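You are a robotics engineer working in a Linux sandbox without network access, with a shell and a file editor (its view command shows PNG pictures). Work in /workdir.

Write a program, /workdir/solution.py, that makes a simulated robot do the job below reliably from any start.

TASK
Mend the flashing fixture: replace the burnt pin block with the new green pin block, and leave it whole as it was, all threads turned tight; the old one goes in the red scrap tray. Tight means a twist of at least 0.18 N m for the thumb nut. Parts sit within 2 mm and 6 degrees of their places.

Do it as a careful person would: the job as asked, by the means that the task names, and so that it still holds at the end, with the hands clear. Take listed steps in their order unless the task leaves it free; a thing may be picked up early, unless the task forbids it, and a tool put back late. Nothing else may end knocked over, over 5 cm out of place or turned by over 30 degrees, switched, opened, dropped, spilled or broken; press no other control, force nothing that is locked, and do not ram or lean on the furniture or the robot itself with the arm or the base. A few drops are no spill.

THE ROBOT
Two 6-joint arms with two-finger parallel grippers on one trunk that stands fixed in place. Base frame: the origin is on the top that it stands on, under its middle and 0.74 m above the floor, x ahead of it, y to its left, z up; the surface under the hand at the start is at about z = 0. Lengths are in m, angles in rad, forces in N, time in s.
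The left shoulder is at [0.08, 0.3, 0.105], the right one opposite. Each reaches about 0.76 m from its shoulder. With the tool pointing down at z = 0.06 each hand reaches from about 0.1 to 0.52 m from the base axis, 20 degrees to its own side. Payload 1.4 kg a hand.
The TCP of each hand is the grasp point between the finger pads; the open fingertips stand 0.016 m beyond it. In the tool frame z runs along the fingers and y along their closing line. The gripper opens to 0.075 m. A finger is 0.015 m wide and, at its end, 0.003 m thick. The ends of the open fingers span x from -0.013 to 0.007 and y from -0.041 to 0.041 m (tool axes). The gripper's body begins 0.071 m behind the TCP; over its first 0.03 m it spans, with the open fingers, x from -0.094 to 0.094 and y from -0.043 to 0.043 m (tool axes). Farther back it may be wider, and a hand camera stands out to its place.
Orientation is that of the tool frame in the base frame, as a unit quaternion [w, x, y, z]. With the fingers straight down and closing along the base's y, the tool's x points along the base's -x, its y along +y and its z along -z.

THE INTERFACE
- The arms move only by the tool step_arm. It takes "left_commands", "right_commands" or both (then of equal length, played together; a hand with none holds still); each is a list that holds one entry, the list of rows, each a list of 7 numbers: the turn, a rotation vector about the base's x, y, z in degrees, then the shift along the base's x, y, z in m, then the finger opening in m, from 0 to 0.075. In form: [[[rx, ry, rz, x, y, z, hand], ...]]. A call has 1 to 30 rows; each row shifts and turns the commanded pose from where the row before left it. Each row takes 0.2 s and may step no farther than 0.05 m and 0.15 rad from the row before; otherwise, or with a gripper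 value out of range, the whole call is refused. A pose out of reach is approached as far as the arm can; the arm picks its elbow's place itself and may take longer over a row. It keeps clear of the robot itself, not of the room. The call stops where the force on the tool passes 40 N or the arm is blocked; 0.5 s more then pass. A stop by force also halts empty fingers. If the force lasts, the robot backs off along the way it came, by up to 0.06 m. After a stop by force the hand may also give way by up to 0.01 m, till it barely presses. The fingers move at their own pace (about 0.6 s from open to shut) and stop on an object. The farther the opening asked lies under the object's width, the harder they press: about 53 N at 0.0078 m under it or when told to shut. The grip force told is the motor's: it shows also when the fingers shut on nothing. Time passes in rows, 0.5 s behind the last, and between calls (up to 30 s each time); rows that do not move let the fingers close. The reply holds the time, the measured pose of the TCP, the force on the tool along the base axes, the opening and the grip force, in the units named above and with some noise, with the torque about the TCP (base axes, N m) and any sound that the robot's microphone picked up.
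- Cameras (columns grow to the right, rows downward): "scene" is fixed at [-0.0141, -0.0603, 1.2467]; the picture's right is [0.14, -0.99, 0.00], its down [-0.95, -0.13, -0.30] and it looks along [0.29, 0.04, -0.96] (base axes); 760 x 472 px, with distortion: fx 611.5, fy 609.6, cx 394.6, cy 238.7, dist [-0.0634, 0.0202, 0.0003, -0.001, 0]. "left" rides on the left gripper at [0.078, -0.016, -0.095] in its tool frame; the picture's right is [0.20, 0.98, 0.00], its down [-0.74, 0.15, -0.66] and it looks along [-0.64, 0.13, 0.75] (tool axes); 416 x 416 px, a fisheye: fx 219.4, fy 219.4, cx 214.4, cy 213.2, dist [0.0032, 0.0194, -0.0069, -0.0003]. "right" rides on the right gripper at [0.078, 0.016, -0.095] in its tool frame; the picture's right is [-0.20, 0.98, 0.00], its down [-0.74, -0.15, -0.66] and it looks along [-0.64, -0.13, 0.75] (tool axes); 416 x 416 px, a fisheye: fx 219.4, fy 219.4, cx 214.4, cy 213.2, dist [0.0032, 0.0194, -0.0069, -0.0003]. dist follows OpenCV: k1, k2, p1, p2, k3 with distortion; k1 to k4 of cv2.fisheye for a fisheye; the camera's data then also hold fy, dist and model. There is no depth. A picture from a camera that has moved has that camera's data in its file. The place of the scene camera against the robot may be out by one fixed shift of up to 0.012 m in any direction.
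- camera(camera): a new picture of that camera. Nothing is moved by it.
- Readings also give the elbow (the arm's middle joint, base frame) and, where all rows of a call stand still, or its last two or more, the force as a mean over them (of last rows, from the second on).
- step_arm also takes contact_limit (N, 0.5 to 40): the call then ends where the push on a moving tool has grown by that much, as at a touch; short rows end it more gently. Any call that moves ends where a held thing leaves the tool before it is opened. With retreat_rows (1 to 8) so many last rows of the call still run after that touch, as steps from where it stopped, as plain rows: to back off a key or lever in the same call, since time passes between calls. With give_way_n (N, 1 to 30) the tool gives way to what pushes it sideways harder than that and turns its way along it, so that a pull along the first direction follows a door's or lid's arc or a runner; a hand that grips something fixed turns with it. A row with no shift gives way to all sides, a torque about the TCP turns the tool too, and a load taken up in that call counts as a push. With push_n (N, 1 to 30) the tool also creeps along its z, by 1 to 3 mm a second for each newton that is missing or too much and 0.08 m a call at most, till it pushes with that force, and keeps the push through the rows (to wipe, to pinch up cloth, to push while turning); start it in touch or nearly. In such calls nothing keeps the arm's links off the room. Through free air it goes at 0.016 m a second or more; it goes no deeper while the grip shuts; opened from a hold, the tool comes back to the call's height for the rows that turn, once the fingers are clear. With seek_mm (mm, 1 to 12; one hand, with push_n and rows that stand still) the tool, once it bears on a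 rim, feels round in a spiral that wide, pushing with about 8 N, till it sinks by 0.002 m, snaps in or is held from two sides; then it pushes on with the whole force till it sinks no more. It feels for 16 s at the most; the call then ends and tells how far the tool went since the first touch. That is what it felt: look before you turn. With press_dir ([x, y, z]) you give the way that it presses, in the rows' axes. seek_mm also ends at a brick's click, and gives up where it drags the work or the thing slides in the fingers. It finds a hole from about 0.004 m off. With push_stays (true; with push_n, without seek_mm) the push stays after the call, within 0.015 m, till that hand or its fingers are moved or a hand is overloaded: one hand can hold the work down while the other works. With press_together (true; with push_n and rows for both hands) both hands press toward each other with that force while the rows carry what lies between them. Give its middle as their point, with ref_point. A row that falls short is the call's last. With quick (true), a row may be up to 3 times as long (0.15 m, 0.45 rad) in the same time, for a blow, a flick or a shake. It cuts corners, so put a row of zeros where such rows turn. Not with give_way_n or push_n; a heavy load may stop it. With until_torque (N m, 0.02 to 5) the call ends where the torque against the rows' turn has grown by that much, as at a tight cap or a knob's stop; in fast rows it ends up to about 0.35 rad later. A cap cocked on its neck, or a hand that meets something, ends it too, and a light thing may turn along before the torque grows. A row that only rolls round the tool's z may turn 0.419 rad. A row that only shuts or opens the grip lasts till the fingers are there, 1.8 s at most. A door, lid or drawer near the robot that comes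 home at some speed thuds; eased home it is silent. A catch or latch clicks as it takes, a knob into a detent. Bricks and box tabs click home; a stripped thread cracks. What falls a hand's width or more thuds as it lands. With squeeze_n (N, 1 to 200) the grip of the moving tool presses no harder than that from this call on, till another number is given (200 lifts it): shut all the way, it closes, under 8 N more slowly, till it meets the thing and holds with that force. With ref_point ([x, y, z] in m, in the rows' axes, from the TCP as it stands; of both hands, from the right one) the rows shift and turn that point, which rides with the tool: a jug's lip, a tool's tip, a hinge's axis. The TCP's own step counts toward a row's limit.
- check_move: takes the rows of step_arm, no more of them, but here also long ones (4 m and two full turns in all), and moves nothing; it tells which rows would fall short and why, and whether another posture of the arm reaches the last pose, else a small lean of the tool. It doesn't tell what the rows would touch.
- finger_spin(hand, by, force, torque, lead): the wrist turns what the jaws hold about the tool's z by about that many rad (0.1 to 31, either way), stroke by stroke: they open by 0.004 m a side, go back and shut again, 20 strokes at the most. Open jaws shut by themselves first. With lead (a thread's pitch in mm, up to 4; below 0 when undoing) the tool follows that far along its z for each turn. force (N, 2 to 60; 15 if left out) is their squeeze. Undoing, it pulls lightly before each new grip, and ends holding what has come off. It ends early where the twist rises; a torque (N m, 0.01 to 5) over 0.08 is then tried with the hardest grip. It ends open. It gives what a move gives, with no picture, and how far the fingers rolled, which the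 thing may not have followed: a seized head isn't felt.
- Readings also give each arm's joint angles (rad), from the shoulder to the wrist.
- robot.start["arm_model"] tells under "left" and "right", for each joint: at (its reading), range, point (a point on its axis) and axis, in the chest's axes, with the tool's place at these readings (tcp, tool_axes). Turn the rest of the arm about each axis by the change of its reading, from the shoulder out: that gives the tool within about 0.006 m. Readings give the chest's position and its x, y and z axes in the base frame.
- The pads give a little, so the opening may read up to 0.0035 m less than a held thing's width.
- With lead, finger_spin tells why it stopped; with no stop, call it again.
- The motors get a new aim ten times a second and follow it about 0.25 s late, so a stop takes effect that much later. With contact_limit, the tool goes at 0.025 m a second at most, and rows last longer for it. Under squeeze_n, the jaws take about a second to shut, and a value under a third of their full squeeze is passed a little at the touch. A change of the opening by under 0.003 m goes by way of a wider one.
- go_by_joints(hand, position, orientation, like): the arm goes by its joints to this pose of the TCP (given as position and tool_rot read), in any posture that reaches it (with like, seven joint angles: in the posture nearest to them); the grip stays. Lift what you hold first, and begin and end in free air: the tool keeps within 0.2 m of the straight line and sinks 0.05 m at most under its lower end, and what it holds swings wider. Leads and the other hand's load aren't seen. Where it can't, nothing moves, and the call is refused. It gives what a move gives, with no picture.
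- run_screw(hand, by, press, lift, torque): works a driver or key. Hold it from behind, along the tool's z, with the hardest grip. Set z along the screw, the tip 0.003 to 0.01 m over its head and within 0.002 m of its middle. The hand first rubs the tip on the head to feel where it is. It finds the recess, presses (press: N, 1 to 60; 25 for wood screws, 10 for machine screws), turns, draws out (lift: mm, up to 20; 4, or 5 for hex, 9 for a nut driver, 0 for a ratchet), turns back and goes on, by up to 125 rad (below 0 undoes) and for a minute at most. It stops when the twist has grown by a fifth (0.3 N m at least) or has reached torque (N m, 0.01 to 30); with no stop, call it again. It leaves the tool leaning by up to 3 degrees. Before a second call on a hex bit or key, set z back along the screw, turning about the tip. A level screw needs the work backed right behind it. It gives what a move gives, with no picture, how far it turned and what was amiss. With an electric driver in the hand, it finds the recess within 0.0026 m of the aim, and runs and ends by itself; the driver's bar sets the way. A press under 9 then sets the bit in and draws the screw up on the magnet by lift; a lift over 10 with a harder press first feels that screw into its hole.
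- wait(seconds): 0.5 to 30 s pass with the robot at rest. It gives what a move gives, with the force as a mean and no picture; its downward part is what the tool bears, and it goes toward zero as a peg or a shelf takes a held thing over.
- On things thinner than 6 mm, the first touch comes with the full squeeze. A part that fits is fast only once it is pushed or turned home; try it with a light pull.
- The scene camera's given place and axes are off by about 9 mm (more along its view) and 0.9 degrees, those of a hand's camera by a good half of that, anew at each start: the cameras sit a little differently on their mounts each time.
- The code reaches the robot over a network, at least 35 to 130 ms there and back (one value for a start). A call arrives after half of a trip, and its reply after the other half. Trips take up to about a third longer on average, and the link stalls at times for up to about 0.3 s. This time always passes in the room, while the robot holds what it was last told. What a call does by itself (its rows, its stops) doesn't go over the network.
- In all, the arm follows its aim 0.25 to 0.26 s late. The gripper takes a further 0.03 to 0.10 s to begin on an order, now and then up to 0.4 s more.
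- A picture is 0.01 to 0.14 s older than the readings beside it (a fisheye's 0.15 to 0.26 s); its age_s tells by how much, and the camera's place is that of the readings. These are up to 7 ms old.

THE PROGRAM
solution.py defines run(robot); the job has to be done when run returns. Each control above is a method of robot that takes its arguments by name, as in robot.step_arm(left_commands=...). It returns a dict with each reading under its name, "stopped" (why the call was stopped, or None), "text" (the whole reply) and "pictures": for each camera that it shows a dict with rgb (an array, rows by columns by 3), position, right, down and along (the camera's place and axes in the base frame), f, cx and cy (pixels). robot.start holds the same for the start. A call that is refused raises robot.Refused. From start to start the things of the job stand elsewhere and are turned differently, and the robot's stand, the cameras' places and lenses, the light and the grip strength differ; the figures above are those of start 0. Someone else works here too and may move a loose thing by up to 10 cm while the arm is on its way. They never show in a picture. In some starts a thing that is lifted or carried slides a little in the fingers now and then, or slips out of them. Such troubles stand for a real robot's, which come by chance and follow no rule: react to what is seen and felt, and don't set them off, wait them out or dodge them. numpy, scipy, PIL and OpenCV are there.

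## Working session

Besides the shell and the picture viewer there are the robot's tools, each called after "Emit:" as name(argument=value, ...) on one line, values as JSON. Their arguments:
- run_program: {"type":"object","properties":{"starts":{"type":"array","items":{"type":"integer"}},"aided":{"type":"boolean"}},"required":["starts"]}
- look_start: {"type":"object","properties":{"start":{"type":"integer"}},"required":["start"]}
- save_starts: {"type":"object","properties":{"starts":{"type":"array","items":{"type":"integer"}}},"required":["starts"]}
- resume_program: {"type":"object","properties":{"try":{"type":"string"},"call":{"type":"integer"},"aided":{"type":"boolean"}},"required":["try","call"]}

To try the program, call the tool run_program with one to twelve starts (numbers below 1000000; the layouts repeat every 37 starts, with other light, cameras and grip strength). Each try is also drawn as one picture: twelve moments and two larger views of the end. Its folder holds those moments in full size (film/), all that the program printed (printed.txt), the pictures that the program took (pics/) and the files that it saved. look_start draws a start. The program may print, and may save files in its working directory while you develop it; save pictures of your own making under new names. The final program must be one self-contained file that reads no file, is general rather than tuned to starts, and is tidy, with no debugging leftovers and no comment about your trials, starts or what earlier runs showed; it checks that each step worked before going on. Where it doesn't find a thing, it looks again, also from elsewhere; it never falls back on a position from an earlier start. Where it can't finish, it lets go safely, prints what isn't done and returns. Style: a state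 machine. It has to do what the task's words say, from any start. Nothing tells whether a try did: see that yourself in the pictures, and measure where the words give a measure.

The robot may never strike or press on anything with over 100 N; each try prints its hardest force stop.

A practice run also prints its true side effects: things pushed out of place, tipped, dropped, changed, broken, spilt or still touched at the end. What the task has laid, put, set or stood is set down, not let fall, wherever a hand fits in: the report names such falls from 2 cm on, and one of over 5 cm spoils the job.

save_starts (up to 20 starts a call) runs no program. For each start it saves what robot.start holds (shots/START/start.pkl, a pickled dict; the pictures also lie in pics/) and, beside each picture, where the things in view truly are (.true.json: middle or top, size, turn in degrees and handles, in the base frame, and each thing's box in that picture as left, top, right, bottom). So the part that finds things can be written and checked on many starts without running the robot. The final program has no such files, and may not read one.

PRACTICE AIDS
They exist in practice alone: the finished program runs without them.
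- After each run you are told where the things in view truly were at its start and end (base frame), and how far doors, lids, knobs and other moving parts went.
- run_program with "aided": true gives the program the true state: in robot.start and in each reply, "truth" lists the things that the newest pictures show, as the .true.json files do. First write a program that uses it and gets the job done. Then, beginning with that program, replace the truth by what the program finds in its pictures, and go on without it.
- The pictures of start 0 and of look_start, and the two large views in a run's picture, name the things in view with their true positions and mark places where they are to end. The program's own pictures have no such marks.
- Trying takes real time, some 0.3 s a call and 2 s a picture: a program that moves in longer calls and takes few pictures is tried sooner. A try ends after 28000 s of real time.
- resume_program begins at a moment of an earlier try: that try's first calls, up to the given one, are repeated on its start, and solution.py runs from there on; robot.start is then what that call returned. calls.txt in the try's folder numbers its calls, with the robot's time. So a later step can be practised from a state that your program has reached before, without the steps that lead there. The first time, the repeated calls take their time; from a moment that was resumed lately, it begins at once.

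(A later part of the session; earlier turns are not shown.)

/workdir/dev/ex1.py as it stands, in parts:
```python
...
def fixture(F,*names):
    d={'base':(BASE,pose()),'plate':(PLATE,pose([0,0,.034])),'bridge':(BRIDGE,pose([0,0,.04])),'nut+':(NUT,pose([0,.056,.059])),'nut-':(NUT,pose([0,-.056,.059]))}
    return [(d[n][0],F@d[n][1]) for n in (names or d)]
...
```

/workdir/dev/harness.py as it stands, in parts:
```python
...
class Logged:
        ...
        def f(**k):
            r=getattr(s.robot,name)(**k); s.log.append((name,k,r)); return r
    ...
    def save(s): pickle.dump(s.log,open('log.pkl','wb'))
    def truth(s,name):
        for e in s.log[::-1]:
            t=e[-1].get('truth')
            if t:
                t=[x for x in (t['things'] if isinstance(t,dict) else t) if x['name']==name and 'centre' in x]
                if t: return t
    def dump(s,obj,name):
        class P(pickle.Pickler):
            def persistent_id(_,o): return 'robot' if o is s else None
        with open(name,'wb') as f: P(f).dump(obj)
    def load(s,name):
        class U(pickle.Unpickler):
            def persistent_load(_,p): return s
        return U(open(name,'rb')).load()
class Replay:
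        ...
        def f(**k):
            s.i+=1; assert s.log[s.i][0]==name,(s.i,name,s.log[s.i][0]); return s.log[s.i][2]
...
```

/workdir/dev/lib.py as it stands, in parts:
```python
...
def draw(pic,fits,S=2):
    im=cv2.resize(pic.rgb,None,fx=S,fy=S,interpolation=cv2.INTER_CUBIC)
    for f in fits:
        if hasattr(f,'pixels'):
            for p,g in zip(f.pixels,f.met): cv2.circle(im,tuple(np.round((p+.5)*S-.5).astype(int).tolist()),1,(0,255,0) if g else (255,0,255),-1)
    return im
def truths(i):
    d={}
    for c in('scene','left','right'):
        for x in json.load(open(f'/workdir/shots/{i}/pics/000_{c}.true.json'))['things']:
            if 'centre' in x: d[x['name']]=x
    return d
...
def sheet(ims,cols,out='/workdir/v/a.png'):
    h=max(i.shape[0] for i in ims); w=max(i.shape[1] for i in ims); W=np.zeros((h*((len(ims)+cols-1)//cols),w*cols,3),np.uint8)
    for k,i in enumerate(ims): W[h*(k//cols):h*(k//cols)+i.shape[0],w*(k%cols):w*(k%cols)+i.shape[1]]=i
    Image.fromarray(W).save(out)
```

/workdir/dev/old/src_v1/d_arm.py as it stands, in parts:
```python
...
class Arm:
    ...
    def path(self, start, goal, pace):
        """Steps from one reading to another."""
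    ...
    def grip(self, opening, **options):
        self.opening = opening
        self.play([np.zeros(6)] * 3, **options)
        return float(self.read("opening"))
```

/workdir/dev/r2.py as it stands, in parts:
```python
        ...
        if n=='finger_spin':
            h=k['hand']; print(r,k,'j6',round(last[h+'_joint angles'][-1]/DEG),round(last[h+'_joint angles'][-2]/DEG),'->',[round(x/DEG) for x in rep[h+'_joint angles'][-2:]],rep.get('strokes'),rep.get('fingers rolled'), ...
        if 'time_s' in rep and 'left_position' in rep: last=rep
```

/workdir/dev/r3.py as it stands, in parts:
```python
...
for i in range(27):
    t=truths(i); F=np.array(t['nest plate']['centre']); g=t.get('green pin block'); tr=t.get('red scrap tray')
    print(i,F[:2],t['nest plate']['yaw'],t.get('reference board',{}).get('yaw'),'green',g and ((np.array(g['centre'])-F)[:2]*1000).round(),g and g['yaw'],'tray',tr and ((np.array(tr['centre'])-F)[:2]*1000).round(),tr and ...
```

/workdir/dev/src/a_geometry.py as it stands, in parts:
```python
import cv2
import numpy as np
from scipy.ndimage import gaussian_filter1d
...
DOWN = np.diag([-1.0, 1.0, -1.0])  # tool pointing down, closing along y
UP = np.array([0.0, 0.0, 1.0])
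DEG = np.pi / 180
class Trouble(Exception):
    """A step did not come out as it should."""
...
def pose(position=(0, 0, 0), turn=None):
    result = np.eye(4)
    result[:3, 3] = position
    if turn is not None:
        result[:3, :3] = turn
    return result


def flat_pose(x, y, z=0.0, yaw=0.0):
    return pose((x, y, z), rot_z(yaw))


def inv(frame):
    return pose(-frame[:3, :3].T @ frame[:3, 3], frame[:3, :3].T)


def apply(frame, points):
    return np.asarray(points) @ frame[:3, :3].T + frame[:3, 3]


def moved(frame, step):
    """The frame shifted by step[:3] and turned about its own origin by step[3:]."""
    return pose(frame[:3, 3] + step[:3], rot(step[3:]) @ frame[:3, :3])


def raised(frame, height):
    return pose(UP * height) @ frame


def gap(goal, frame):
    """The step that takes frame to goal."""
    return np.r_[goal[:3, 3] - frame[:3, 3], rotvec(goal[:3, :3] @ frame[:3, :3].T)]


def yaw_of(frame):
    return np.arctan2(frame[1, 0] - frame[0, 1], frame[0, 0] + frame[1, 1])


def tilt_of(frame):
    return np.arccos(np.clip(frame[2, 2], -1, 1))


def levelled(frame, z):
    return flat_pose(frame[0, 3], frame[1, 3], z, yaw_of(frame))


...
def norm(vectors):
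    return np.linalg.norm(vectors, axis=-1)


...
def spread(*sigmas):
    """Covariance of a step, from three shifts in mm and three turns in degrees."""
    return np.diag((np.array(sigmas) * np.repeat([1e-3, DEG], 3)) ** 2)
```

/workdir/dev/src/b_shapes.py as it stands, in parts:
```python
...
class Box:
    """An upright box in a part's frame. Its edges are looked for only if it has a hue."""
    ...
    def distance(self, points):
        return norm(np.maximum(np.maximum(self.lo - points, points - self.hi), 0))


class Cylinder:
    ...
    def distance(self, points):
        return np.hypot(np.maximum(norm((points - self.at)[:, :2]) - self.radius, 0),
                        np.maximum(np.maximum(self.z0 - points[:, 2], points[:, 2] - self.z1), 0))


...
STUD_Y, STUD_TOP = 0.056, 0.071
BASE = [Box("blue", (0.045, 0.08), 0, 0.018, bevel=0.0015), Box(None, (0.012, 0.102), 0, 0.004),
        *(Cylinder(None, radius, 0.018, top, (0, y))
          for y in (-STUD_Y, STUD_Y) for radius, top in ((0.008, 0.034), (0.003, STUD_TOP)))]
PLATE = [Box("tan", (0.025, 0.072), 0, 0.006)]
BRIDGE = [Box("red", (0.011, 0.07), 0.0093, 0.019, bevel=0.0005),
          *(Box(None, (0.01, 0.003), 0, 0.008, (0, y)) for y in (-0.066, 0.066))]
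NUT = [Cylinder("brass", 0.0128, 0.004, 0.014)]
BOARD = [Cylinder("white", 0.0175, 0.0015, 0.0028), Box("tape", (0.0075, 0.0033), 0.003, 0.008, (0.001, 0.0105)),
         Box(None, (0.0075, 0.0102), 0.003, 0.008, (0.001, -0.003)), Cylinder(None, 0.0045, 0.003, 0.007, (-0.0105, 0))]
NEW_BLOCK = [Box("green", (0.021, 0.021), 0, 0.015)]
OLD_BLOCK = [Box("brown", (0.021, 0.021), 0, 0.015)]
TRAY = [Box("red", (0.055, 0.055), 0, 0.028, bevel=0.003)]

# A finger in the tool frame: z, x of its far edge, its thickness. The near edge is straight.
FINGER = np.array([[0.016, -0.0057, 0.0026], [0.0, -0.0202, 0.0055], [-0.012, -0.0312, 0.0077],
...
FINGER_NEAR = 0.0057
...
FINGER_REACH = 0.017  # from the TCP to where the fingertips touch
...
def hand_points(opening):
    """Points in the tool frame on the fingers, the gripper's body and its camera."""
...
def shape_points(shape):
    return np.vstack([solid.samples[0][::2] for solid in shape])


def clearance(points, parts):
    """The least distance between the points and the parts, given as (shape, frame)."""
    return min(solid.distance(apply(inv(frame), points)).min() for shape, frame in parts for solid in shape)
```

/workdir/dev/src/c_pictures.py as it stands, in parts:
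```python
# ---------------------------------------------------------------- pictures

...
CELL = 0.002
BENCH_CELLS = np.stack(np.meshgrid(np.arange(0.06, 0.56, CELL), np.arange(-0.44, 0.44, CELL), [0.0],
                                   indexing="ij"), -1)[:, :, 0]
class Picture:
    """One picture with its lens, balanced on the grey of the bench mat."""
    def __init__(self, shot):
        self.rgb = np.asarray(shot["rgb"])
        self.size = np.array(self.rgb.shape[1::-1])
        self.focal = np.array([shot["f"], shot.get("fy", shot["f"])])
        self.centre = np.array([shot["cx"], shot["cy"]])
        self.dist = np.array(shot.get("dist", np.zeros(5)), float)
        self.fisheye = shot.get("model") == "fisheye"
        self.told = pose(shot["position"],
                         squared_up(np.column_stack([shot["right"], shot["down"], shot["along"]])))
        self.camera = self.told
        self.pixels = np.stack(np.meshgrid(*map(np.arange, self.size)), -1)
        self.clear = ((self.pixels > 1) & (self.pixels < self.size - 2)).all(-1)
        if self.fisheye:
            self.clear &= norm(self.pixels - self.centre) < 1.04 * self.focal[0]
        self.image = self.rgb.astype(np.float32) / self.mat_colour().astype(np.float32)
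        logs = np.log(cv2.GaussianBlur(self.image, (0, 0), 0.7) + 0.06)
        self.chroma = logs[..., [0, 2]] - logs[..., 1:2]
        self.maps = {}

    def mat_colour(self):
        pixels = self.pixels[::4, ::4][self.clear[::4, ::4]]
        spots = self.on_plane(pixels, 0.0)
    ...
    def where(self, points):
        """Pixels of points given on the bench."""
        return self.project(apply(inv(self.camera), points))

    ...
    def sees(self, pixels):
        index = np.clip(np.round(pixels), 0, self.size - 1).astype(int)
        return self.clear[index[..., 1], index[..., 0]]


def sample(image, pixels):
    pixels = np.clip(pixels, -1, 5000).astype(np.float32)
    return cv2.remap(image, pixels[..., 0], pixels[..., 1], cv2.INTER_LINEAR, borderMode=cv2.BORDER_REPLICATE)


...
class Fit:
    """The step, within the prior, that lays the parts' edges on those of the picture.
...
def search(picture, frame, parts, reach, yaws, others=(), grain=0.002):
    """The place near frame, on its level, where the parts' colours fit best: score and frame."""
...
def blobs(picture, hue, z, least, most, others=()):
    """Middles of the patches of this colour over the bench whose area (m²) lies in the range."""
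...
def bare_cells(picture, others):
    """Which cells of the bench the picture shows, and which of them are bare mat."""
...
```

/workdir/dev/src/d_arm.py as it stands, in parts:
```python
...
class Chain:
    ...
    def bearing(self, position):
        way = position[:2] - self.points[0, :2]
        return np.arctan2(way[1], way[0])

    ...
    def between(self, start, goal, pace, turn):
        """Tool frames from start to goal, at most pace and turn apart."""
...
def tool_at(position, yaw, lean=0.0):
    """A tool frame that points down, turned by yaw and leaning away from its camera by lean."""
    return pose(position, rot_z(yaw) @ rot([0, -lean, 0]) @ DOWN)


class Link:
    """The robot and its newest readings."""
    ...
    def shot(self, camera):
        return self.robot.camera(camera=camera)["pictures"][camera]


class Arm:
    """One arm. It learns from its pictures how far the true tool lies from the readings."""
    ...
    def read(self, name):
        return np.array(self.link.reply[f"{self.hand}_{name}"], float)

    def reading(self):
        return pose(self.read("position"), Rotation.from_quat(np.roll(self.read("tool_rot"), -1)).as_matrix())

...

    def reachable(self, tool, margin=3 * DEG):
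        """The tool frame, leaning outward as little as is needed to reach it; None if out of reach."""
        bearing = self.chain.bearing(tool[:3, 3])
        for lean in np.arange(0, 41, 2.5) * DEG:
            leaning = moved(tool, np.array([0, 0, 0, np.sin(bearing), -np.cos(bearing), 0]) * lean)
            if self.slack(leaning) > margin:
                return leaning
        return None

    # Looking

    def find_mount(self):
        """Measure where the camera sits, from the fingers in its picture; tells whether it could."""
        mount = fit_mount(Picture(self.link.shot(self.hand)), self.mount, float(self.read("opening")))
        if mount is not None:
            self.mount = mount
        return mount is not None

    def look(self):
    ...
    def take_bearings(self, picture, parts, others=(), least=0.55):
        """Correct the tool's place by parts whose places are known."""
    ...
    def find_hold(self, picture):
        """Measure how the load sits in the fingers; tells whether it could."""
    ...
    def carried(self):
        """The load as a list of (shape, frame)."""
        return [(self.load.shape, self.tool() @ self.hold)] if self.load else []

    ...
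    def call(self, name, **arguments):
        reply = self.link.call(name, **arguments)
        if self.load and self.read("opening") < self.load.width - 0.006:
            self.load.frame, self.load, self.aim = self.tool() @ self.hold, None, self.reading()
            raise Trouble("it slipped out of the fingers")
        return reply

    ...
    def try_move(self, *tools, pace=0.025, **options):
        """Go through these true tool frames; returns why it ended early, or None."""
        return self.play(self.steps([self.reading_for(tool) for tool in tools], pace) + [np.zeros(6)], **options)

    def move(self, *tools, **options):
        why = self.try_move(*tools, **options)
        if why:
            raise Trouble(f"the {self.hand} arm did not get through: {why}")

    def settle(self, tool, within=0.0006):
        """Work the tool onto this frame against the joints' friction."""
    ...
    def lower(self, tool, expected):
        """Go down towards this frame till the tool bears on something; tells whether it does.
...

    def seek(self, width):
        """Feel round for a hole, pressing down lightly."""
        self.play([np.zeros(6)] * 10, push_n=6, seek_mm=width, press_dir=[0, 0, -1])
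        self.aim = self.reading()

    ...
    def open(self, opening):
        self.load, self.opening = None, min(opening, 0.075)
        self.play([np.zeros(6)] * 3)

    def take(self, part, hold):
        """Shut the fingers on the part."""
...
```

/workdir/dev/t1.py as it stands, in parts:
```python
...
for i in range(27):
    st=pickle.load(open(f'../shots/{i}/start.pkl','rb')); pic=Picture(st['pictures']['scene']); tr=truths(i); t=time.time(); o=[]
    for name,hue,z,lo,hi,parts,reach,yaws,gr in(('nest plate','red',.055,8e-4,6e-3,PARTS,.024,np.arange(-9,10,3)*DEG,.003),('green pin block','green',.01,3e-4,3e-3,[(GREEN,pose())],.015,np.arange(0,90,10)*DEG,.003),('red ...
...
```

```bash
cd /workdir/dev/src; cat > e_bench.py <<'E'
# ---------------------------------------------------------------- the bench

class Thing:
    """Something on the bench, and its frame as last seen."""

    def __init__(self, name, shape, period):
        self.name, self.shape = name, shape
        self.period = period * DEG  # the turn after which it looks the same; 0 if it is round
        self.frame, self.seated = None, False
        self.points = shape_points(shape)
        self.size = np.ptp(self.points, axis=0)
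        self.top = self.points[:, 2].max()


class Part(Thing):
    """A piece of the fixture.

    seat is its foot in the fixture's frame, entry the foot's height where it first meets the fixture.
    The fingertips go to grip, where it measures width, with the tool turned by one of turns and
    leaning by one of leans. ledge is a level just under the grip that the fingertips can feel for.
    """

    def __init__(self, name, shape, period, seat, entry, grip, width, turns, leans=(0,), ledge=None,
                 spare=0.02, squeeze=40):
        super().__init__(name, shape, period)
        self.seat, self.entry, self.width, self.ledge, self.squeeze = pose(seat), entry, width, ledge, squeeze
        self.grips = [tool_at(grip + UP * FINGER_NEAR * abs(lean) * DEG, turn * DEG, lean * DEG)
                      @ pose(-UP * FINGER_REACH) for turn in turns for lean in leans]
        self.opening = width + spare
        self.spot = None  # a place on the mat that is kept free for it


class Nut(Part):
    """A thumb nut. Its seat is where the thread begins; screwed home, its foot is at HOME."""

    HOME, PITCH = 0.059, 0.001

    def __init__(self, name, y):
        super().__init__(name, NUT, 0, (0, y, 0.065), STUD_TOP, (0, 0, 0.003), 0.0256, range(0, 360, 30))
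        self.threaded = self.tight = True


class Bench:
    """What lies where. The fixture as the scene camera sees it anchors all frames."""

    LABEL = np.array([[x, y, 0.015] for x in (-0.0175, -0.0165) for y in np.linspace(-0.0155, -0.0095, 7)])
    TRAY_FLOOR = 0.004

    def __init__(self):
        block = dict(seat=(0, 0, 0.018), entry=0.023, grip=(0, 0, 0.007), width=0.042,
                     turns=(0, 90, 180, 270), leans=(0, -10, 10, -20, 20))
        self.old = Part("burnt pin block", OLD_BLOCK, 90, **block)
        self.new = Part("green pin block", NEW_BLOCK, 90, **block)
        self.plate = Part("nest plate", PLATE, 180, (0, 0, 0.034), STUD_TOP, (0, 0, 0.0008), 0.05,
                          (90, 270), (0, -6, 6), ledge=0.0)
        self.board = Part("reference board", BOARD, 360, (0, 0, 0.037), 0.04, (-0.003, 0, 0.0037), 0.023,
                          (90, 270), (0, -4, 4), ledge=0.003, spare=0.008, squeeze=20)
        self.bridge = Part("red bridge", BRIDGE, 180, (0, 0, 0.04), STUD_TOP, (0, 0, 0.008), 0.022,
                           (90, 270), (0, -8, 8))
        self.nuts = [Nut("left thumb nut", STUD_Y), Nut("right thumb nut", -STUD_Y)]
        self.base, self.tray = Thing("base", BASE, 180), Thing("scrap tray", TRAY, 90)
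        self.stack = [self.plate, self.board, self.bridge, *self.nuts]  # over the pin block, from the bottom up
        self.scrapped = self.label_read = False
        self.bare = np.zeros(BENCH_CELLS.shape[:2], bool)

    def seat_of(self, part):
        return self.base.frame @ part.seat

    def goals(self, part):
        """The frames that the part may end in."""
        frame = raised(self.tray.frame, self.TRAY_FLOOR) if part is self.old else self.seat_of(part)
        turns = range(0, 360, 30) if part is self.old or part in self.nuts else [0]
        return [frame @ flat_pose(0, 0, 0, turn * DEG) for turn in turns]

    def things(self, *but):
        """All that is known to lie about, as (shape, frame)."""
        return [(thing.shape, thing.frame) for thing in (self.base, self.old, self.new, self.tray, *self.stack)
                if thing.frame is not None and thing not in but]

    def landmarks(self):
        return [self.base] + [part for part in (self.plate, self.bridge) if part.seated]

    def on_fixture(self, frame):
        return (np.abs(apply(inv(self.base.frame), frame[:3, 3])[:2]) < BASE[0].hi[:2]).all()

    # Finding things in pictures

    def find_fixture(self, picture):
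        """Place the assembled fixture; tells whether it was found."""
        places = {part: flat_pose(*part.seat[:2, 3], Nut.HOME if part in self.nuts else part.seat[2, 3])
                  for part in (self.old, *self.stack)}
        parts = [(BASE, np.eye(4))] + [(part.shape, places[part]) for part in (self.plate, self.bridge, *self.nuts)]
        found = [search(picture, flat_pose(*middle[:2]), parts, 0.024, np.arange(-9, 10, 3) * DEG, grain=0.003)
                 for middle in blobs(picture, "red", 0.055, 8e-4, 6e-3)]
        score, frame = max(found, key=lambda x: x[0], default=(0, None))
        if score < 0.45:
            return False
        fit = Fit(picture, lambda step: inv(picture.camera) @ moved(frame, step),
                  spread(5, 5, 0.01, 0.01, 0.01, 3), parts, reaches=(3, 2, 2))
        self.base.frame = levelled(moved(frame, fit.step), 0)
        for part, place in places.items():
            part.frame, part.seated = self.base.frame @ place, True
        return True

    def fit(self, picture, thing, frame, prior):
        """The thing's frame near this one, or None if the picture does not show it there."""
        parts, others = [(thing.shape, np.eye(4))], self.things(thing) + picture.carried

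        def attempt(start):
            return Fit(picture, lambda step: inv(picture.camera) @ moved(frame, step), prior, parts,
                       [(shape, inv(start) @ at) for shape, at in others], gap(start, frame))

        fit = attempt(frame)
        if fit.quality < 0.8:
            yaws = np.arange(-9, 10, 3) * DEG if thing.period else [0]
            fit = max(fit, attempt(search(picture, frame, parts, 0.012, yaws, others)[1]), key=lambda f: f.quality)
        return moved(frame, fit.step) if fit.quality >= 0.6 and fit.count >= 20 else None

    def discover(self, picture, thing):
        """Where on the mat the thing seems to lie, or None."""
        parts, others = [(thing.shape, np.eye(4))], self.things(thing) + picture.carried
        mark = thing.shape[0]
        area = np.prod(np.ptp(mark.samples[0], axis=0)[:2])
        grain = 0.002 if area < 0.0015 else 0.003
        yaws = np.arange(-thing.period / 2, thing.period / 2 + 1e-6, 3.2 * grain / norm(thing.size[:2]))
        last = 0.0 if thing.frame is None else yaw_of(thing.frame)
        found = [search(picture, flat_pose(*middle[:2], 0, last), parts, 0.012 + 0.12 * thing.size.max(),
                        yaws, others, grain)
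                 for middle in blobs(picture, mark.hue, 0.7 * thing.top, 0.2 * area, 3 * area, others)
                 if middle[0] < self.base.frame[0, 3] + 0.16]
        score, frame = max(found, key=lambda x: x[0], default=(0, None))
        return frame if score > 0.35 else None

    def read_label(self, picture):
        """Turn the green block's frame so that its label lies where the seated block's belongs."""
        frames = [self.new.frame @ flat_pose(0, 0, 0, k * np.pi / 2) for k in range(4)]
        pixels = picture.where(np.array([apply(turned, self.LABEL) for turned in frames]))
        colours = sample(picture.image, pixels).mean(1)
        whiteness = np.where(picture.sees(pixels).all(1), colours[:, 0] / (colours[:, 1] + 0.05), np.nan)
        shown = np.sort(whiteness[~np.isnan(whiteness)])
        if len(shown) >= 3 and shown[-1] > shown[-2] + 0.12:
            self.new.frame, self.label_read = frames[np.nanargmax(whiteness)], True

    # Room on the mat

    def note_mat(self, picture):
        seen, bare = bare_cells(picture, self.things() + picture.carried)
        self.bare[seen] = bare[seen]

    def room(self, part):
        """For each cell, how far it lies from all that is in the part's way."""
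        taken = self.things(part) + [(other.shape, other.spot) for other in self.stack
                                     if other.spot is not None and other is not part]
        free = cv2.morphologyEx(self.bare.astype(np.uint8), cv2.MORPH_CLOSE, np.ones((2, 2)))
        for shape, frame in taken:
            corners = (apply(frame, shape_points(shape)) - BENCH_CELLS[0, 0])[:, 1::-1] / CELL
            cv2.fillConvexPoly(free, cv2.convexHull(np.round(corners).astype(np.int32)), 0)
        free[BENCH_CELLS[..., 0] < 0.1] = 0
        return cv2.distanceTransform(free, cv2.DIST_L2, 5) * CELL

    @staticmethod
    def room_at(room, part, places, yaw):
        """The least room round the part at each of these places."""
        points = places[:, None] + apply(flat_pose(0, 0, 0, yaw), part.points[::3])
        return sample(room, (points - BENCH_CELLS[0, 0])[..., 1::-1] / CELL).min(1)

    def is_free(self, part, spot):
        return self.room_at(self.room(part), part, spot[None, :3, 3], yaw_of(spot))[0] > 0.01

    def free_spots(self, part):
        """Frames on bare mat with room for the part and the fingers, the handiest first."""
        middle, room, places = self.base.frame[:3, 3], self.room(part), BENCH_CELLS[::7, ::7].reshape(-1, 3)
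        places = places[norm(places - middle) < 0.27]
        spots = []
        for turn in np.arange(-180, 180, 30) * DEG:
            yaw = yaw_of(self.base.frame) + turn
            margin = self.room_at(room, part, places, yaw)
            cost = (norm(places - middle) + 8 * np.maximum(0.026 - margin, 0) + 0.015 * abs(turn)
                    + 0.5 * np.maximum(places[:, 0] - middle[0], 0))
            spots += [(cost[k], *places[k, :2], yaw) for k in np.flatnonzero(margin > 0.014)]
        return [flat_pose(x, y, 0, yaw) for _, x, y, yaw in sorted(spots)]

    def overreach(self, points):
        """How far the points go behind the mat, where the card leans, or towards the camera's pole."""
        behind = points[:, 0] - self.base.frame[0, 3] - 0.13 - 0.7 * points[:, 2]
        return max(0.0, behind.max(), 0.075 - norm(points[:, :2] - POLE).min())


E
cat > f_plan.py <<'E'
# ---------------------------------------------------------------- planning

Hold = namedtuple("Hold", "effort arm grip")  # grip is the tool's frame in the part's


class Planner:
    """Chooses arms, grips, parking spots and routes."""

    def __init__(self, bench, arms):
        self.bench, self.arms = bench, arms

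    def effort(self, arm, grip, part, frame):
        """How awkward it is to hold the part like this at that frame; infinite if it cannot be done."""
        bench, tool = self.bench, frame @ grip
        seated = bench.on_fixture(frame)
        lift = part.entry + 0.003 - frame[2, 3] if seated else 0.01
        slack = arm.slack(raised(tool, lift))
        if slack < -2 * DEG or arm.slack(tool) < DEG:
            return np.inf
        points = apply(tool, hand_points(part.opening))
        others = bench.things(part, bench.tray) if part is bench.old else bench.things(part)
        room = 0.012 if seated else min(clearance(points, others), 0.012)
        if room < 0.002:
            return np.inf
        return (np.exp(1 - slack / (4 * DEG)) + tilt_of(tool @ DOWN) / (15 * DEG) + 0.012 / room - 1
                + 100 * bench.overreach(points))

    def holds(self, part, frames):
        """Each arm and grip with its least effort over these frames."""
        return [Hold(min(self.effort(arm, grip, part, frame) for frame in frames), arm, grip)
                for arm in self.arms for grip in part.grips]

    @staticmethod
    def easiest(holds, count=1):
        return sorted((hold for hold in holds if hold.effort < np.inf), key=lambda hold: hold.effort)[:count]

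    def choose_hold(self, part, to_goal):
        """How to take the part: with a grip that also serves at its goal if there is one."""
        here = self.holds(part, [part.frame])
        there = self.holds(part, self.bench.goals(part)) if to_goal else here
        through = [a._replace(effort=a.effort + b.effort) for a, b in zip(here, there)]
        relayed = [a._replace(effort=a.effort + 3 + min(b.effort for b in there)) for a in here]
        found = self.easiest(through + relayed)
        if not found:
            raise Trouble(f"no hand can take the {part.name} to where it has to go")
        return found[0]

    def choose_goal(self, arm, grip, part):
        """The goal frame for the part in this grip, or None if it had better be taken afresh."""
        goals = self.bench.goals(part)
        efforts = [self.effort(arm, grip, part, goal) for goal in goals]
        best = min(hold.effort for hold in self.holds(part, goals))
        return goals[np.argmin(efforts)] if min(efforts) < best + 4 else None

    def choose_spot(self, arm, grip, part):
        """A free spot where this grip can put the part down, and from which it can be taken on."""
        onward = self.easiest(self.holds(part, self.bench.goals(part)), 6)
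        kept = [part.spot] if part.spot is not None and self.bench.is_free(part, part.spot) else []
        best = (np.inf, None)
        for spot in (kept + self.bench.free_spots(part))[:1500]:
            effort = self.effort(arm, grip, part, spot)
            if effort < best[0]:
                effort += min((hold.effort - onward[0].effort + self.effort(hold.arm, hold.grip, part, spot)
                               for hold in onward), default=np.inf)
                best = min(best, (effort, spot), key=lambda x: x[0])
            if best[0] < 1.5:
                break
        if best[1] is None:
            raise Trouble(f"there is no room to put the {part.name} down")
        return best[1]

    def spinner(self, nut):
        """The arm that best reaches the nut through a whole stroke."""
        place = (self.bench.seat_of(nut) @ nut.grips[0])[:3, 3]
        return max(self.arms, key=lambda arm: arm.slack(tool_at(place, arm.chain.bearing(place))))

    def route(self, arm, goal):
        """Tool frames from where the arm is to the goal: up, across as low as is clear, and down."""
        start, others = arm.tool(), self.bench.things()
        points = hand_points(max(arm.opening, float(arm.read("opening"))))
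        if arm.load:
            points = np.vstack([points, apply(arm.hold, arm.load.points)])
        for height in np.arange(max(start[2, 3], goal[2, 3]), 0.2, 0.008):
            over = [raised(frame, height - frame[2, 3]) for frame in (start, goal)]
            across = arm.path(*over)
            swept = np.vstack([apply(frame, points) for frame in across])
            if swept[:, 2].min() > 0.02 and clearance(swept[swept[:, 2] < 0.1], others) > 0.014:
                return arm.path(start, over[0])[1:] + across[1:] + arm.path(over[1], goal)[1:]
        raise Trouble(f"the {arm.hand} arm has no clear way")


E
cat > g_job.py <<'E'
# ---------------------------------------------------------------- the job

class Job:
    """The state machine. Each state does one step, checks it and returns the next state."""

    # Places to look from: x and y from the fixture, the height and the turn. y and turn are the left arm's.
    VIEWS = [(-0.06, 0.11, 0.125, -30), (0.02, 0.05, 0.125, 0), (0.0, 0.03, 0.12, -80)]
    MORE_VIEWS = [(0.04, 0.18, 0.14, 0), (-0.1, 0.2, 0.14, -30), (-0.1, 0.02, 0.14, -90), (0.03, 0.26, 0.14, 60)]
    PATIENCE = 8  # troubles with one part before giving up
    TIGHT = 0.3  # N m

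    def __init__(self, robot):
        self.link, self.bench = Link(robot), Bench()
        self.arms = [Arm(self.link, "left"), Arm(self.link, "right")]
        self.planner = Planner(self.bench, self.arms)
        self.arm = self.arms[0]  # the one at work; the other waits at home
        self.part = self.grip = None
        self.troubles = Counter()

    def run(self):
        state = self.survey
        while state:
            state = self.advance(state)

    def advance(self, state):
        try:
            return state()
        except Trouble as trouble:
            print(f"{state.__name__}, {self.part.name if self.part else 'bench'}: {trouble}")
            self.troubles[self.part] += 1
            return self.recover if self.troubles[self.part] < self.PATIENCE else self.give_up

    # What the states share

    def use(self, arm):
        if arm is not self.arm:
            self.travel(self.arm.home)
            self.arm = arm

    def travel(self, goal):
        self.arm.move(*self.planner.route(self.arm, goal))

    def rise(self, height):
        """Go straight up, gently."""
        tool = self.arm.tool()
        self.arm.move(*self.arm.path(tool, raised(tool, height))[1:], pace=0.008)

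    def view(self, arm, x, y, z, turn):
        self.use(arm)
        self.travel(self.bench.base.frame @ tool_at((x, y * arm.side, z), turn * arm.side * DEG))

    def look(self):
        """A picture from the working hand; it also tells where the hand and its load truly are."""
        arm, marks = self.arm, self.bench.landmarks()
        picture = arm.look()
        if arm.load and not arm.find_hold(picture):
            print(f"the {arm.load.name} does not show clearly in the fingers")
        picture.carried = arm.carried()
        picture.oriented = arm.take_bearings(picture, [(mark.shape, mark.frame) for mark in marks],
                                             self.bench.things(*marks) + picture.carried).good
        picture.carried = arm.carried()
        return picture

    def spot_thing(self, picture, thing):
        """Update the place of a thing on the mat from the picture; tells whether it shows."""
        bench, prior = self.bench, spread(6, 6, 1.5, 1, 1, 6)
        frame = None if thing.frame is None else bench.fit(picture, thing, levelled(thing.frame, 0), prior)
        if frame is None:
            guess = bench.discover(picture, thing)
            frame = None if guess is None else bench.fit(picture, thing, guess, prior)
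            if frame is None:
                return False
            bench.label_read &= thing is not bench.new
        thing.frame, thing.seated = levelled(frame, 0), False
        if thing is bench.new and norm(picture.camera[:3, 3] - frame[:3, 3]) < 0.22:
            bench.read_label(picture)
        return True

    def sight(self, part):
        """Look at a part that is about to be taken; tells whether hand and part are placed."""
        picture = self.look()
        if self.bench.on_fixture(part.frame):
            return picture.oriented
        if not self.spot_thing(picture, part):
            return False
        self.arm.take_bearings(picture, [(part.shape, part.frame)], self.bench.things(part))
        return True

    def line_up(self, goal):
        """Bring the tool onto the frame that goal() gives, by looking and correcting."""
        for _ in range(5):
            self.arm.settle(goal())
            oriented = self.look().oriented
            error = gap(goal(), self.arm.tool())
            if oriented and norm(error[:2]) < 0.0006 and abs(error[2]) < 0.0015 and abs(error[5]) < 0.6 * DEG:
                return
        if not oriented:
            raise Trouble("the fixture does not show")

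    def nut_height(self, picture, nut):
        """Measure how high the nut sits on its stud."""
        frame = self.bench.fit(picture, nut, nut.frame, spread(0.3, 0.3, 3, 0.5, 0.5, 0.1))
        if frame is None:
            raise Trouble("the nut does not show on its stud")
        nut.frame = raised(nut.frame, frame[2, 3] - nut.frame[2, 3])
        return frame[2, 3]

    def spin(self, nut, angle, **options):
        """A few strokes on the nut, with the fingers centred afresh; the reply."""
        arm, place = self.arm, nut.frame[:3, 3] + nut.grips[0][:3, 3]
        tool = tool_at(place, arm.chain.bearing(place) + np.sign(angle) * 75 * DEG)
        arm.opening = nut.opening
        if norm(gap(tool, arm.tool())[:3]) > 0.015:
            self.travel(raised(tool, 0.025))
            self.look()
            arm.move(tool, pace=0.008)
        else:
            arm.move(*arm.path(arm.tool(), tool)[1:])
        self.nut_height(self.look(), nut)
        tool[2, 3] = nut.frame[2, 3] + nut.grips[0][2, 3]
        arm.settle(tool)
        reply = arm.spin(angle, **options)
        nut.frame = raised(nut.frame, -reply["fingers rolled"] / (2 * np.pi) * nut.PITCH)
        return reply

    def set_down(self, frame):
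        """Lower the load onto this frame, which lies just below, and let go."""
        arm, part = self.arm, self.arm.load
        tool = frame @ inv(arm.hold)
        if not arm.lower(raised(tool, -0.01), tool[2, 3] + 0.004):
            raise Trouble("it met nothing to rest on")
        if arm.tool()[2, 3] > tool[2, 3] + 0.006:
            raise Trouble("it met something on the way down")
        part.frame = levelled(arm.tool() @ arm.hold, frame[2, 3])
        arm.open(part.opening)
        self.rise(0.04)

    # States

    def survey(self):
        """Find the fixture, the tray, the green block and room for the parts."""
        bench = self.bench
        scene = Picture(self.link.shot("scene"))
        if bench.base.frame is None and not bench.find_fixture(scene):
            raise Trouble("the fixture was not found")
        bench.note_mat(scene)
        for thing in (bench.tray, bench.new):
            thing.frame = bench.discover(scene, thing)
        for arm in self.arms:
            mounted = False
            for view in self.VIEWS:
                self.view(arm, *view)
                mounted = mounted or arm.find_mount()
                picture = self.look()
                if picture.oriented:
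                    self.spot_thing(picture, bench.tray if arm.side < 0 else bench.new)
                    bench.note_mat(picture)
            if not mounted:
                raise Trouble(f"the {arm.hand} fingers do not show clearly")
        return self.allot

    def allot(self):
        """Keep the handiest room on the mat for the parts that are hardest to place."""
        for self.part in (self.bench.tray, self.bench.new):
            if self.part.frame is None:
                self.find()
        for part in (self.bench.plate, self.bench.bridge, self.bench.board):
            hold = self.planner.choose_hold(part, False)
            part.spot = self.planner.choose_spot(hold.arm, hold.grip, part)
        return self.choose

    def choose(self):
        """Take the fixture apart from the top till the burnt block is scrapped, then build it up."""
        bench = self.bench
        if bench.scrapped:
            due = [part for part in (bench.new, *bench.stack) if not part.seated or part in bench.nuts and not part.tight]
        else:
            due = [part for part in bench.stack[::-1] if part.seated] + [bench.old]
        if not due:
            return self.inspect
        part = self.part = due[0]
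        if part in bench.nuts and part.seated and (bench.scrapped or part.threaded):
            self.use(self.planner.spinner(part))
            return self.screw if bench.scrapped else self.unscrew
        _, arm, self.grip = self.planner.choose_hold(part, bench.scrapped or part is bench.old)
        self.use(arm)
        return self.pick

    def unscrew(self):
        """Turn the nut till it has climbed to the end of its thread."""
        nut, arm = self.part, self.arm
        nut.tight = False
        for _ in range(12):
            self.spin(nut, -6.5)
            if arm.read("opening") < nut.width + 0.002:
                self.look()
                self.grip = tool_at(nut.grips[0][:3, 3], yaw_of(inv(nut.frame) @ arm.tool() @ DOWN))
                nut.threaded = False
                return self.grasp
            if nut.frame[2, 3] > nut.seat[2, 3] + 0.0004:
                nut.frame, nut.threaded = self.bench.seat_of(nut), False
                self.rise(0.02)
                return self.choose
        raise Trouble("the nut does not come up")

    def pick(self):
        """Bring the open fingers down round the part."""
        arm, part = self.arm, self.part
        planned, arm.opening = part.frame, part.opening
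        self.travel(raised(planned @ self.grip, 0.045))
        if not self.sight(part):
            return self.find
        if part is self.bench.new and not self.bench.label_read:
            return self.find
        change = gap(part.frame, planned)
        if norm(change[:3]) > 0.015 or abs(change[5]) > 10 * DEG:
            return self.choose
        feel = part.ledge is not None and (part is self.bench.board or not part.seated)
        for height in (part.top - self.grip[2, 3] + FINGER_REACH + 0.006, 0.002 if feel else 0.0):
            arm.move(*arm.path(arm.tool(), raised(part.frame @ self.grip, height))[1:], pace=0.008)
            if not self.sight(part):
                raise Trouble("it does not show under the hand")
            arm.settle(raised(part.frame @ self.grip, height))
        if feel:
            tool = part.frame @ self.grip
            arm.lower(raised(tool, -0.005), tool[2, 3] + 0.002)
            arm.move(raised(arm.tool(), 0.001))
        return self.grasp

    def grasp(self):
        """Shut the fingers and lift the part clear; a nut that stays needs more turns."""
        arm, part, bench = self.arm, self.part, self.bench
        step = gap(inv(arm.tool()) @ part.frame, inv(self.grip)) * [1, 0, 1, 0, 1, 0]
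        arm.take(part, moved(inv(self.grip), step))
        start, tool = part.frame, arm.tool()
        height = part.entry + 0.004 - start[2, 3] if bench.on_fixture(start) else 0.012
        if not arm.draw(raised(tool, height)):
            arm.move(tool, pace=0.008)
            arm.open(part.opening)
            if part in bench.nuts and part.seated:
                part.threaded, part.frame = True, raised(start, -0.001)
            raise Trouble("it does not come away")
        part.frame, part.seated = None, False
        self.look()
        return self.deliver

    def deliver(self):
        """Decide where the load goes."""
        arm, part = self.arm, self.part
        if not self.bench.scrapped and part is not self.bench.old:
            return self.park
        if self.planner.choose_goal(arm, inv(arm.hold), part) is None:
            return self.park
        return self.discard if part is self.bench.old else self.seat

    def park(self):
        """Put the load down on bare mat."""
        arm, part, bench = self.arm, self.part, self.bench
        part.spot = self.planner.choose_spot(arm, inv(arm.hold), part)
        self.travel(raised(part.spot, 0.035) @ inv(arm.hold))
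        bench.note_mat(self.look())
        if not bench.is_free(part, part.spot):
            raise Trouble("the spot is taken")
        arm.move(*arm.path(arm.tool(), raised(part.spot, 0.008) @ inv(arm.hold))[1:], pace=0.008)
        self.set_down(part.spot)
        part.spot = None
        return self.choose if self.sight(part) else self.find

    def discard(self):
        """Put the burnt block down in the tray."""
        arm, bench = self.arm, self.bench
        for height in (0.06, 0.035):
            goal = self.planner.choose_goal(arm, inv(arm.hold), bench.old)
            if goal is None:
                return self.park
            self.travel(raised(goal, height) @ inv(arm.hold))
            if not self.spot_thing(self.look(), bench.tray):
                self.part = bench.tray
                self.find()
                self.part = bench.old
                return self.deliver
        goal = flat_pose(*bench.tray.frame[:2, 3], bench.TRAY_FLOOR, yaw_of(goal))
        if norm(gap(goal, arm.tool() @ arm.hold)[:2]) > 0.012:
            raise Trouble("the tray has moved")
        arm.move(*arm.path(arm.tool(), raised(goal, 0.008) @ inv(arm.hold))[1:], pace=0.008)
        self.set_down(goal)
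        bench.scrapped = True
        return self.choose

    def seat(self):
        """Put the load in its place in the fixture, and see that it is all the way down."""
        arm, part, bench = self.arm, self.part, self.bench
        goal = self.planner.choose_goal(arm, inv(arm.hold), part)
        if goal is None:
            return self.park
        over = raised(goal, part.entry + 0.004 - goal[2, 3])
        self.travel(raised(over, 0.012) @ inv(arm.hold))
        self.look()
        self.line_up(lambda: over @ inv(arm.hold))
        for width in (0, 3, 5):
            if width:
                arm.seek(width)
            tool = goal @ inv(arm.hold)
            arm.lower(raised(arm.tool() if width else tool, tool[2, 3] - 0.008 - (arm.tool() if width else tool)[2, 3]), tool[2, 3] + 0.002)
            self.look()
            left = (arm.tool() @ arm.hold)[2, 3] - goal[2, 3]
            if left < 0.002:
                break
        else:
            raise Trouble(f"it stays {left:.4f} m above its place")
        arm.open(part.opening)
        part.frame, part.seated = goal, True
        if part in bench.nuts:
            return self.choose
        self.rise(0.03)
        return self.check_seat

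    def check_seat(self):
        """Measure how the part sits; one that is off its place is taken again."""
        part, bench = self.part, self.bench
        part.seated = False
        picture, seat = self.look(), bench.seat_of(part)
        frame = bench.fit(picture, part, seat, spread(2, 2, 2, 2, 2, 4))
        if frame is None or not picture.oriented:
            raise Trouble("it does not show in its place")
        off = gap(frame, seat)
        if norm(off[:3]) > 0.0018 or norm(off[3:]) > 4.5 * DEG:
            part.frame = frame
            raise Trouble(f"it sits {norm(off[:3]):.4f} m and {norm(off[3:]) / DEG:.1f} degrees off")
        part.seated = True
        return self.choose

    def screw(self):
        """Run the nut down till it takes the torque twice over without turning."""
        nut, stops = self.part, 0
        for _ in range(16):
            reply = self.spin(nut, 6.5, torque=self.TIGHT)
            stopped = "torque" in (reply["stopped"] or "")
            stops = stops + 1 if stopped and (not stops or reply["fingers rolled"] < 0.8) else int(stopped)
            if stops == 2:
                break
        self.rise(0.02)
        if stops < 2 or self.nut_height(self.look(), nut) > nut.HOME + 0.0015:
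            raise Trouble("the nut does not run home")
        nut.threaded = nut.tight = True
        return self.choose

    def find(self):
        """Look for a thing that is not where it was, from near there and then from all round."""
        thing, bench = self.part, self.bench
        views = [(arm, *view) for view in self.VIEWS + self.MORE_VIEWS for arm in self.arms]
        for view in sorted(views, key=lambda view: view[0] is not self.arm):
            self.view(*view)
            if self.spot_thing(self.look(), thing) and (thing is not bench.new or bench.label_read):
                return self.choose
        raise Trouble("it was not found")

    def inspect(self):
        return self.finish

    def recover(self):
        """Get clear of the work, and go on from how things stand."""
        self.rise(0.02)
        if self.arm.load:
            return self.deliver
        return self.choose

    def give_up(self):
        print("Not done")

    def finish(self):
        self.travel(self.arm.home)
        print("Done")


def run(robot):
    Job(robot).run()
E
python3 - <<'E'
import re
def sub(f,a,b,n=1):
    s=open(f).read(); assert a in s,(f,a); open(f,'w').write(s.replace(a,b) if n==0 else s.replace(a,b,n))
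sub('a_geometry.py','import cv2\n','from collections import Counter, namedtuple\n\nimport cv2\n')
sub('b_shapes.py','TRAY = [Box("red", (0.055, 0.055), 0, 0.028, bevel=0.003)]\n','TRAY = [Box("red", (0.055, 0.055), 0, 0.028, bevel=0.003)]\nPOLE = np.array([0.03, 0.0])  # the foot of the scene camera\'s pole\n')
sub('b_shapes.py','return min(solid.distance(apply(inv(frame), points)).min() for shape, frame in parts for solid in shape)','return min(solid.distance(apply(inv(frame), points)).min(initial=1) for shape, frame in parts for solid in shape)')
sub('c_pictures.py','        self.maps = {}\n','        self.maps = {}\n        self.carried = []  # the load in the fingers, as (shape, frame)\n        self.oriented = False  # whether the camera\'s place was checked on the fixture\n')
sub('d_arm.py','''    # Looking
''','''    def path(self, start, goal):
        """Tool frames that it can reach, along the straight way from start to goal."""
        frames = [self.reachable(frame) for frame in self.chain.between(start, goal, 0.02, 0.26)]
        if any(frame is None for frame in frames[1:]):
            raise Trouble(f"the way is out of the {self.hand} arm's reach")
        return [start] + frames[1:]

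    # Looking
''')
sub('d_arm.py','margin=3 * DEG','margin=1.5 * DEG')
sub('d_arm.py','np.arange(0, 41, 2.5) * DEG','np.r_[0:8:1.5, 9:41:3] * DEG')
sub('d_arm.py','''    def seek(self, width):''','''    def draw(self, tool):
        """Pull the load up to this frame; tells whether it came."""
        for _ in range(6):
            before = self.tool()[2, 3]
            if not self.try_move(*self.path(self.tool(), tool)[1:], pace=0.004, contact_limit=14):
                return True
            if self.tool()[2, 3] - before < 0.001:
                break
        return False

    def seek(self, width):''')
sub('d_arm.py','''            self.load.frame, self.load, self.aim = self.tool() @ self.hold, None, self.reading()
''','''            self.load.frame, self.load.seated = self.tool() @ self.hold, False
            self.load, self.aim = None, self.reading()
''')
E
cd ..; cat > devrun.py <<'E'
"""Development runner: traces the states, logs all calls, dumps the state at each transition."""
import sys,os,pickle,time,json,traceback
sys.path.insert(0,'/workdir/dev')
import numpy as np
import lib
from lib import *
from harness import Logged
CFG=json.load(open('/workdir/dev/cfg.json')) if os.path.exists('/workdir/dev/cfg.json') else {}
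def tstr(r,name):
    if 'nut' in name: name='thumb nut'
    t=r.truth(name) or []
    return ' '.join(f"{(np.array(x['centre'])*1000).round(1).tolist()} y{x['yaw']} t{x['tilt']}" for x in t)
def go(robot):
    r=Logged(robot); n0=0
    os.makedirs('st',exist_ok=True)
    try:
        if CFG.get('resume'):
            job,name,n0=r.load(CFG['resume']); name=CFG.get('state') or name; state=getattr(job,name)
            if CFG.get('exec'): exec(CFG['exec'])
        else:
            job=Job(r); state=job.survey
        while state:
            n=n0+len(r.log)-1; t=time.time(); name=state.__name__
            r.dump((job,name,n),f'st/{n:04d}_{name}.pkl')
            state=job.advance(state)
            p=job.part
            if name not in('choose','deliver'):
                print(f"[{n}] {name} {job.arm.hand[0]} {p.name if p else ''} {job.link.reply.get('time_s',0):.0f}s/{time.time()-t:.0f}s",tstr(r,p.name) if p else '',flush=True)
            if CFG.get('stop') and eval(CFG['stop']): break
    finally:
        r.save()
E
cat > ../solution.py <<'E'
import sys; sys.path.insert(0,'/workdir/dev')
import devrun
def run(robot):
    devrun.go(robot)
E
cat > t2.py <<'E'
from lib import *
class R:
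    class Refused(Exception): pass
ims=[]
for i in map(int,sys.argv[1:]):
    r=R(); r.start=pickle.load(open(f'../shots/{i}/start.pkl','rb')); job=Job(r); b=job.bench; t0=time.time()
    sc=Picture(r.start['pictures']['scene']); ok=b.find_fixture(sc); b.note_mat(sc); t=truths(i); off=b.base.frame[:3,3]-np.r_[t['nest plate']['centre'][:2],0]
    o=[]
    for th,n in((b.tray,'red scrap tray'),(b.new,'green pin block')):
        th.frame=b.discover(sc,th)
        o.append(None if th.frame is None else (((th.frame[:3,3]-off-t[n]['centre'])[:2]*1000).round() if n in t else '?'))
        if th.frame is None and n in t: th.frame=flat_pose(*(t[n]['centre']+off)[:2],0,t[n]['yaw']*DEG)
    for a in job.arms: a.state[6:9]=off
    t1=time.time()
    try:
        job.allot()
        o+=[(h.arm.hand[0],round(h.effort,1)) for p in(b.plate,b.board,b.bridge,*b.nuts) for h in [job.planner.choose_hold(p,False)]]
        o+=[(h.arm.hand[0],round(h.effort,1)) for p in(b.old,b.new) for h in [job.planner.choose_hold(p,True)]]
    except Exception as e: o.append(repr(e))
    print(i,ok,*o,round(t1-t0,1),round(time.time()-t1,1))
    im=np.stack([b.bare*120]*3,-1).astype(np.uint8)
    for sh,fr in b.things()+[(p.shape,p.spot) for p in b.stack if p.spot is not None]:
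        c=(apply(fr,shape_points(sh))-BENCH_CELLS[0,0])[:,1::-1]/CELL; cv2.polylines(im,[cv2.convexHull(np.round(c).astype(np.int32))],True,(255,200,0))
    ims.append(im[::-1,::-1])
sheet(ims,3)
E
python3 t2.py 0 1 3 4 6 7 10 11 19 21 24 26
```

```text
0 True [ 2. -0.] [-0.  0.] ValueError('matmul: Input operand 1 has a mismatch in its core dimension 0, with gufunc signature (n?,k),(k,m?)->(n?,m?) (size 3 is different from 4)') 0.7 0.0
1 True [ 1. -2.] [-1. -1.] ValueError('matmul: Input operand 1 has a mismatch in its core dimension 0, with gufunc signature (n?,k),(k,m?)->(n?,m?) (size 3 is different from 4)') 0.6 0.0
3 True [3. 3.] [ 2. -4.] ValueError('matmul: Input operand 1 has a mismatch in its core dimension 0, with gufunc signature (n?,k),(k,m?)->(n?,m?) (size 3 is different from 4)') 0.6 0.0
4 True [ 5. -5.] [1. 2.] ValueError('matmul: Input operand 1 has a mismatch in its core dimension 0, with gufunc signature (n?,k),(k,m?)->(n?,m?) (size 3 is different from 4)') 0.6 0.0
6 True [ 1. -5.] [-2.  1.] ValueError('matmul: Input operand 1 has a mismatch in its core dimension 0, with gufunc signature (n?,k),(k,m?)->(n?,m?) (size 3 is different from 4)') 0.6 0.0
7 True [ 2. -3.] [-3.  2.] ValueError('matmul: Input operand 1 has a mismatch in its core dimension 0, with gufunc signature (n?,k),(k,m?)->(n?,m?) (size 3 is different from 4)') 0.6 0.0
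10 True [ 2. -2.] [-0. -2.] ValueError('matmul: Input operand 1 has a mismatch in its core dimension 0, with gufunc signature (n?,k),(k,m?)->(n?,m?) (size 3 is different from 4)') 0.6 0.0
11 True [-2. -8.] [1. 0.] ValueError('matmul: Input operand 1 has a mismatch in its core dimension 0, with gufunc signature (n?,k),(k,m?)->(n?,m?) (size 3 is different from 4)') 0.6 0.0
19 True [ 5. -9.] [-4.  0.] ValueError('matmul: Input operand 1 has a mismatch in its core dimension 0, with gufunc signature (n?,k),(k,m?)->(n?,m?) (size 3 is different from 4)') 0.6 0.0
21 True [ 1. -1.] [ 1. -2.] ValueError('matmul: Input operand 1 has a mismatch in its core dimension 0, with gufunc signature (n?,k),(k,m?)->(n?,m?) (size 3 is different from 4)') 0.6 0.0
24 True [ 2. -6.] [-3. -3.] ValueError('matmul: Input operand 1 has a mismatch in its core dimension 0, with gufunc signature (n?,k),(k,m?)->(n?,m?) (size 3 is different from 4)') 0.6 0.1
26 True [ 5. -2.] [-3.  0.] ValueError('matmul: Input operand 1 has a mismatch in its core dimension 0, with gufunc signature (n?,k),(k,m?)->(n?,m?) (size 3 is different from 4)') 0.6 0.0
```

```bash
cd /workdir/dev; sed -i 's/tilt_of(tool @ DOWN)/tilt_of(tool[:3, :3] @ DOWN)/' src/f_plan.py; sed -i 's/yaw_of(inv(nut.frame) @ arm.tool() @ DOWN)/yaw_of((inv(nut.frame) @ arm.tool())[:3, :3] @ DOWN)/' src/g_job.py; python3 t2.py 0 1 3 4 6 7 10 11 19 21 24 26
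```

```text
0 True [ 2. -0.] [-0.  0.] ('r', np.float64(1.0)) ('r', np.float64(0.2)) ('r', np.float64(1.2)) ('l', np.float64(0.1)) ('r', np.float64(0.1)) ('r', np.float64(0.1)) ('l', np.float64(0.1)) 0.7 7.9
1 True [ 1. -2.] [-1. -1.] ('l', np.float64(0.2)) ('l', np.float64(0.0)) ('l', np.float64(0.2)) ('l', np.float64(0.0)) ('r', np.float64(0.1)) ('r', np.float64(0.1)) ('l', np.float64(0.0)) 0.6 6.7
3 True [3. 3.] [ 2. -4.] ('l', np.float64(0.2)) ('l', np.float64(0.0)) ('l', np.float64(0.2)) ('l', np.float64(0.0)) ('r', np.float64(0.1)) ('r', np.float64(0.1)) ('l', np.float64(0.0)) 0.7 7.3
4 True [ 5. -5.] [1. 2.] ('r', np.float64(0.3)) ('r', np.float64(0.1)) ('r', np.float64(0.4)) ('r', np.float64(0.3)) ('r', np.float64(0.1)) ('r', np.float64(0.0)) ('l', np.float64(1.4)) 0.7 8.3
6 True [ 1. -5.] [-2.  1.] ('l', np.float64(0.5)) ('l', np.float64(0.1)) ('l', np.float64(0.7)) ('l', np.float64(0.1)) ('r', np.float64(0.2)) ('l', np.float64(0.4)) ('l', np.float64(0.0)) 0.6 7.1
7 True [ 2. -3.] [-3.  2.] ('r', np.float64(0.3)) ('r', np.float64(0.1)) ('r', np.float64(0.5)) ('l', np.float64(0.1)) ('r', np.float64(0.1)) ('r', np.float64(0.0)) ('r', np.float64(0.0)) 0.7 7.7
10 True [ 2. -2.] [-0. -2.] ('l', np.float64(0.2)) ('l', np.float64(0.0)) ('l', np.float64(0.2)) ('l', np.float64(0.0)) ('r', np.float64(0.1)) ('r', np.float64(0.1)) ('l', np.float64(0.0)) 0.7 6.4
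11 True [-2. -8.] [1. 0.] ('l', np.float64(0.5)) ('l', np.float64(0.1)) ('l', np.float64(0.7)) ('l', np.float64(0.1)) ('r', np.float64(0.2)) ('r', np.float64(0.4)) ('l', np.float64(0.0)) 0.6 8.1
19 True [ 5. -9.] [-4.  0.] ('l', np.float64(0.2)) ('l', np.float64(0.0)) ('l', np.float64(0.2)) ('l', np.float64(0.0)) ('r', np.float64(0.1)) ('r', np.float64(0.1)) ('l', np.float64(0.0)) 0.7 7.5
21 True [ 1. -1.] [ 1. -2.] ('r', np.float64(0.3)) ('r', np.float64(0.1)) ('r', np.float64(0.5)) ('l', np.float64(0.1)) ('r', np.float64(0.1)) ('r', np.float64(0.0)) ('r', np.float64(1.6)) 0.7 7.8
24 True [ 2. -6.] [-3. -3.] ('r', np.float64(0.3)) ('r', np.float64(0.1)) ('r', np.float64(0.4)) ('r', np.float64(0.3)) ('r', np.float64(0.1)) ('r', np.float64(0.0)) ('r', np.float64(0.0)) 0.5 8.7
26 True [ 5. -2.] [-3.  0.] ('l', np.float64(0.5)) ('l', np.float64(0.1)) ('l', np.float64(0.7)) ('l', np.float64(0.1)) ('r', np.float64(0.2)) ('r', np.float64(0.4)) ('l', np.float64(0.0)) 0.7 8.3
```

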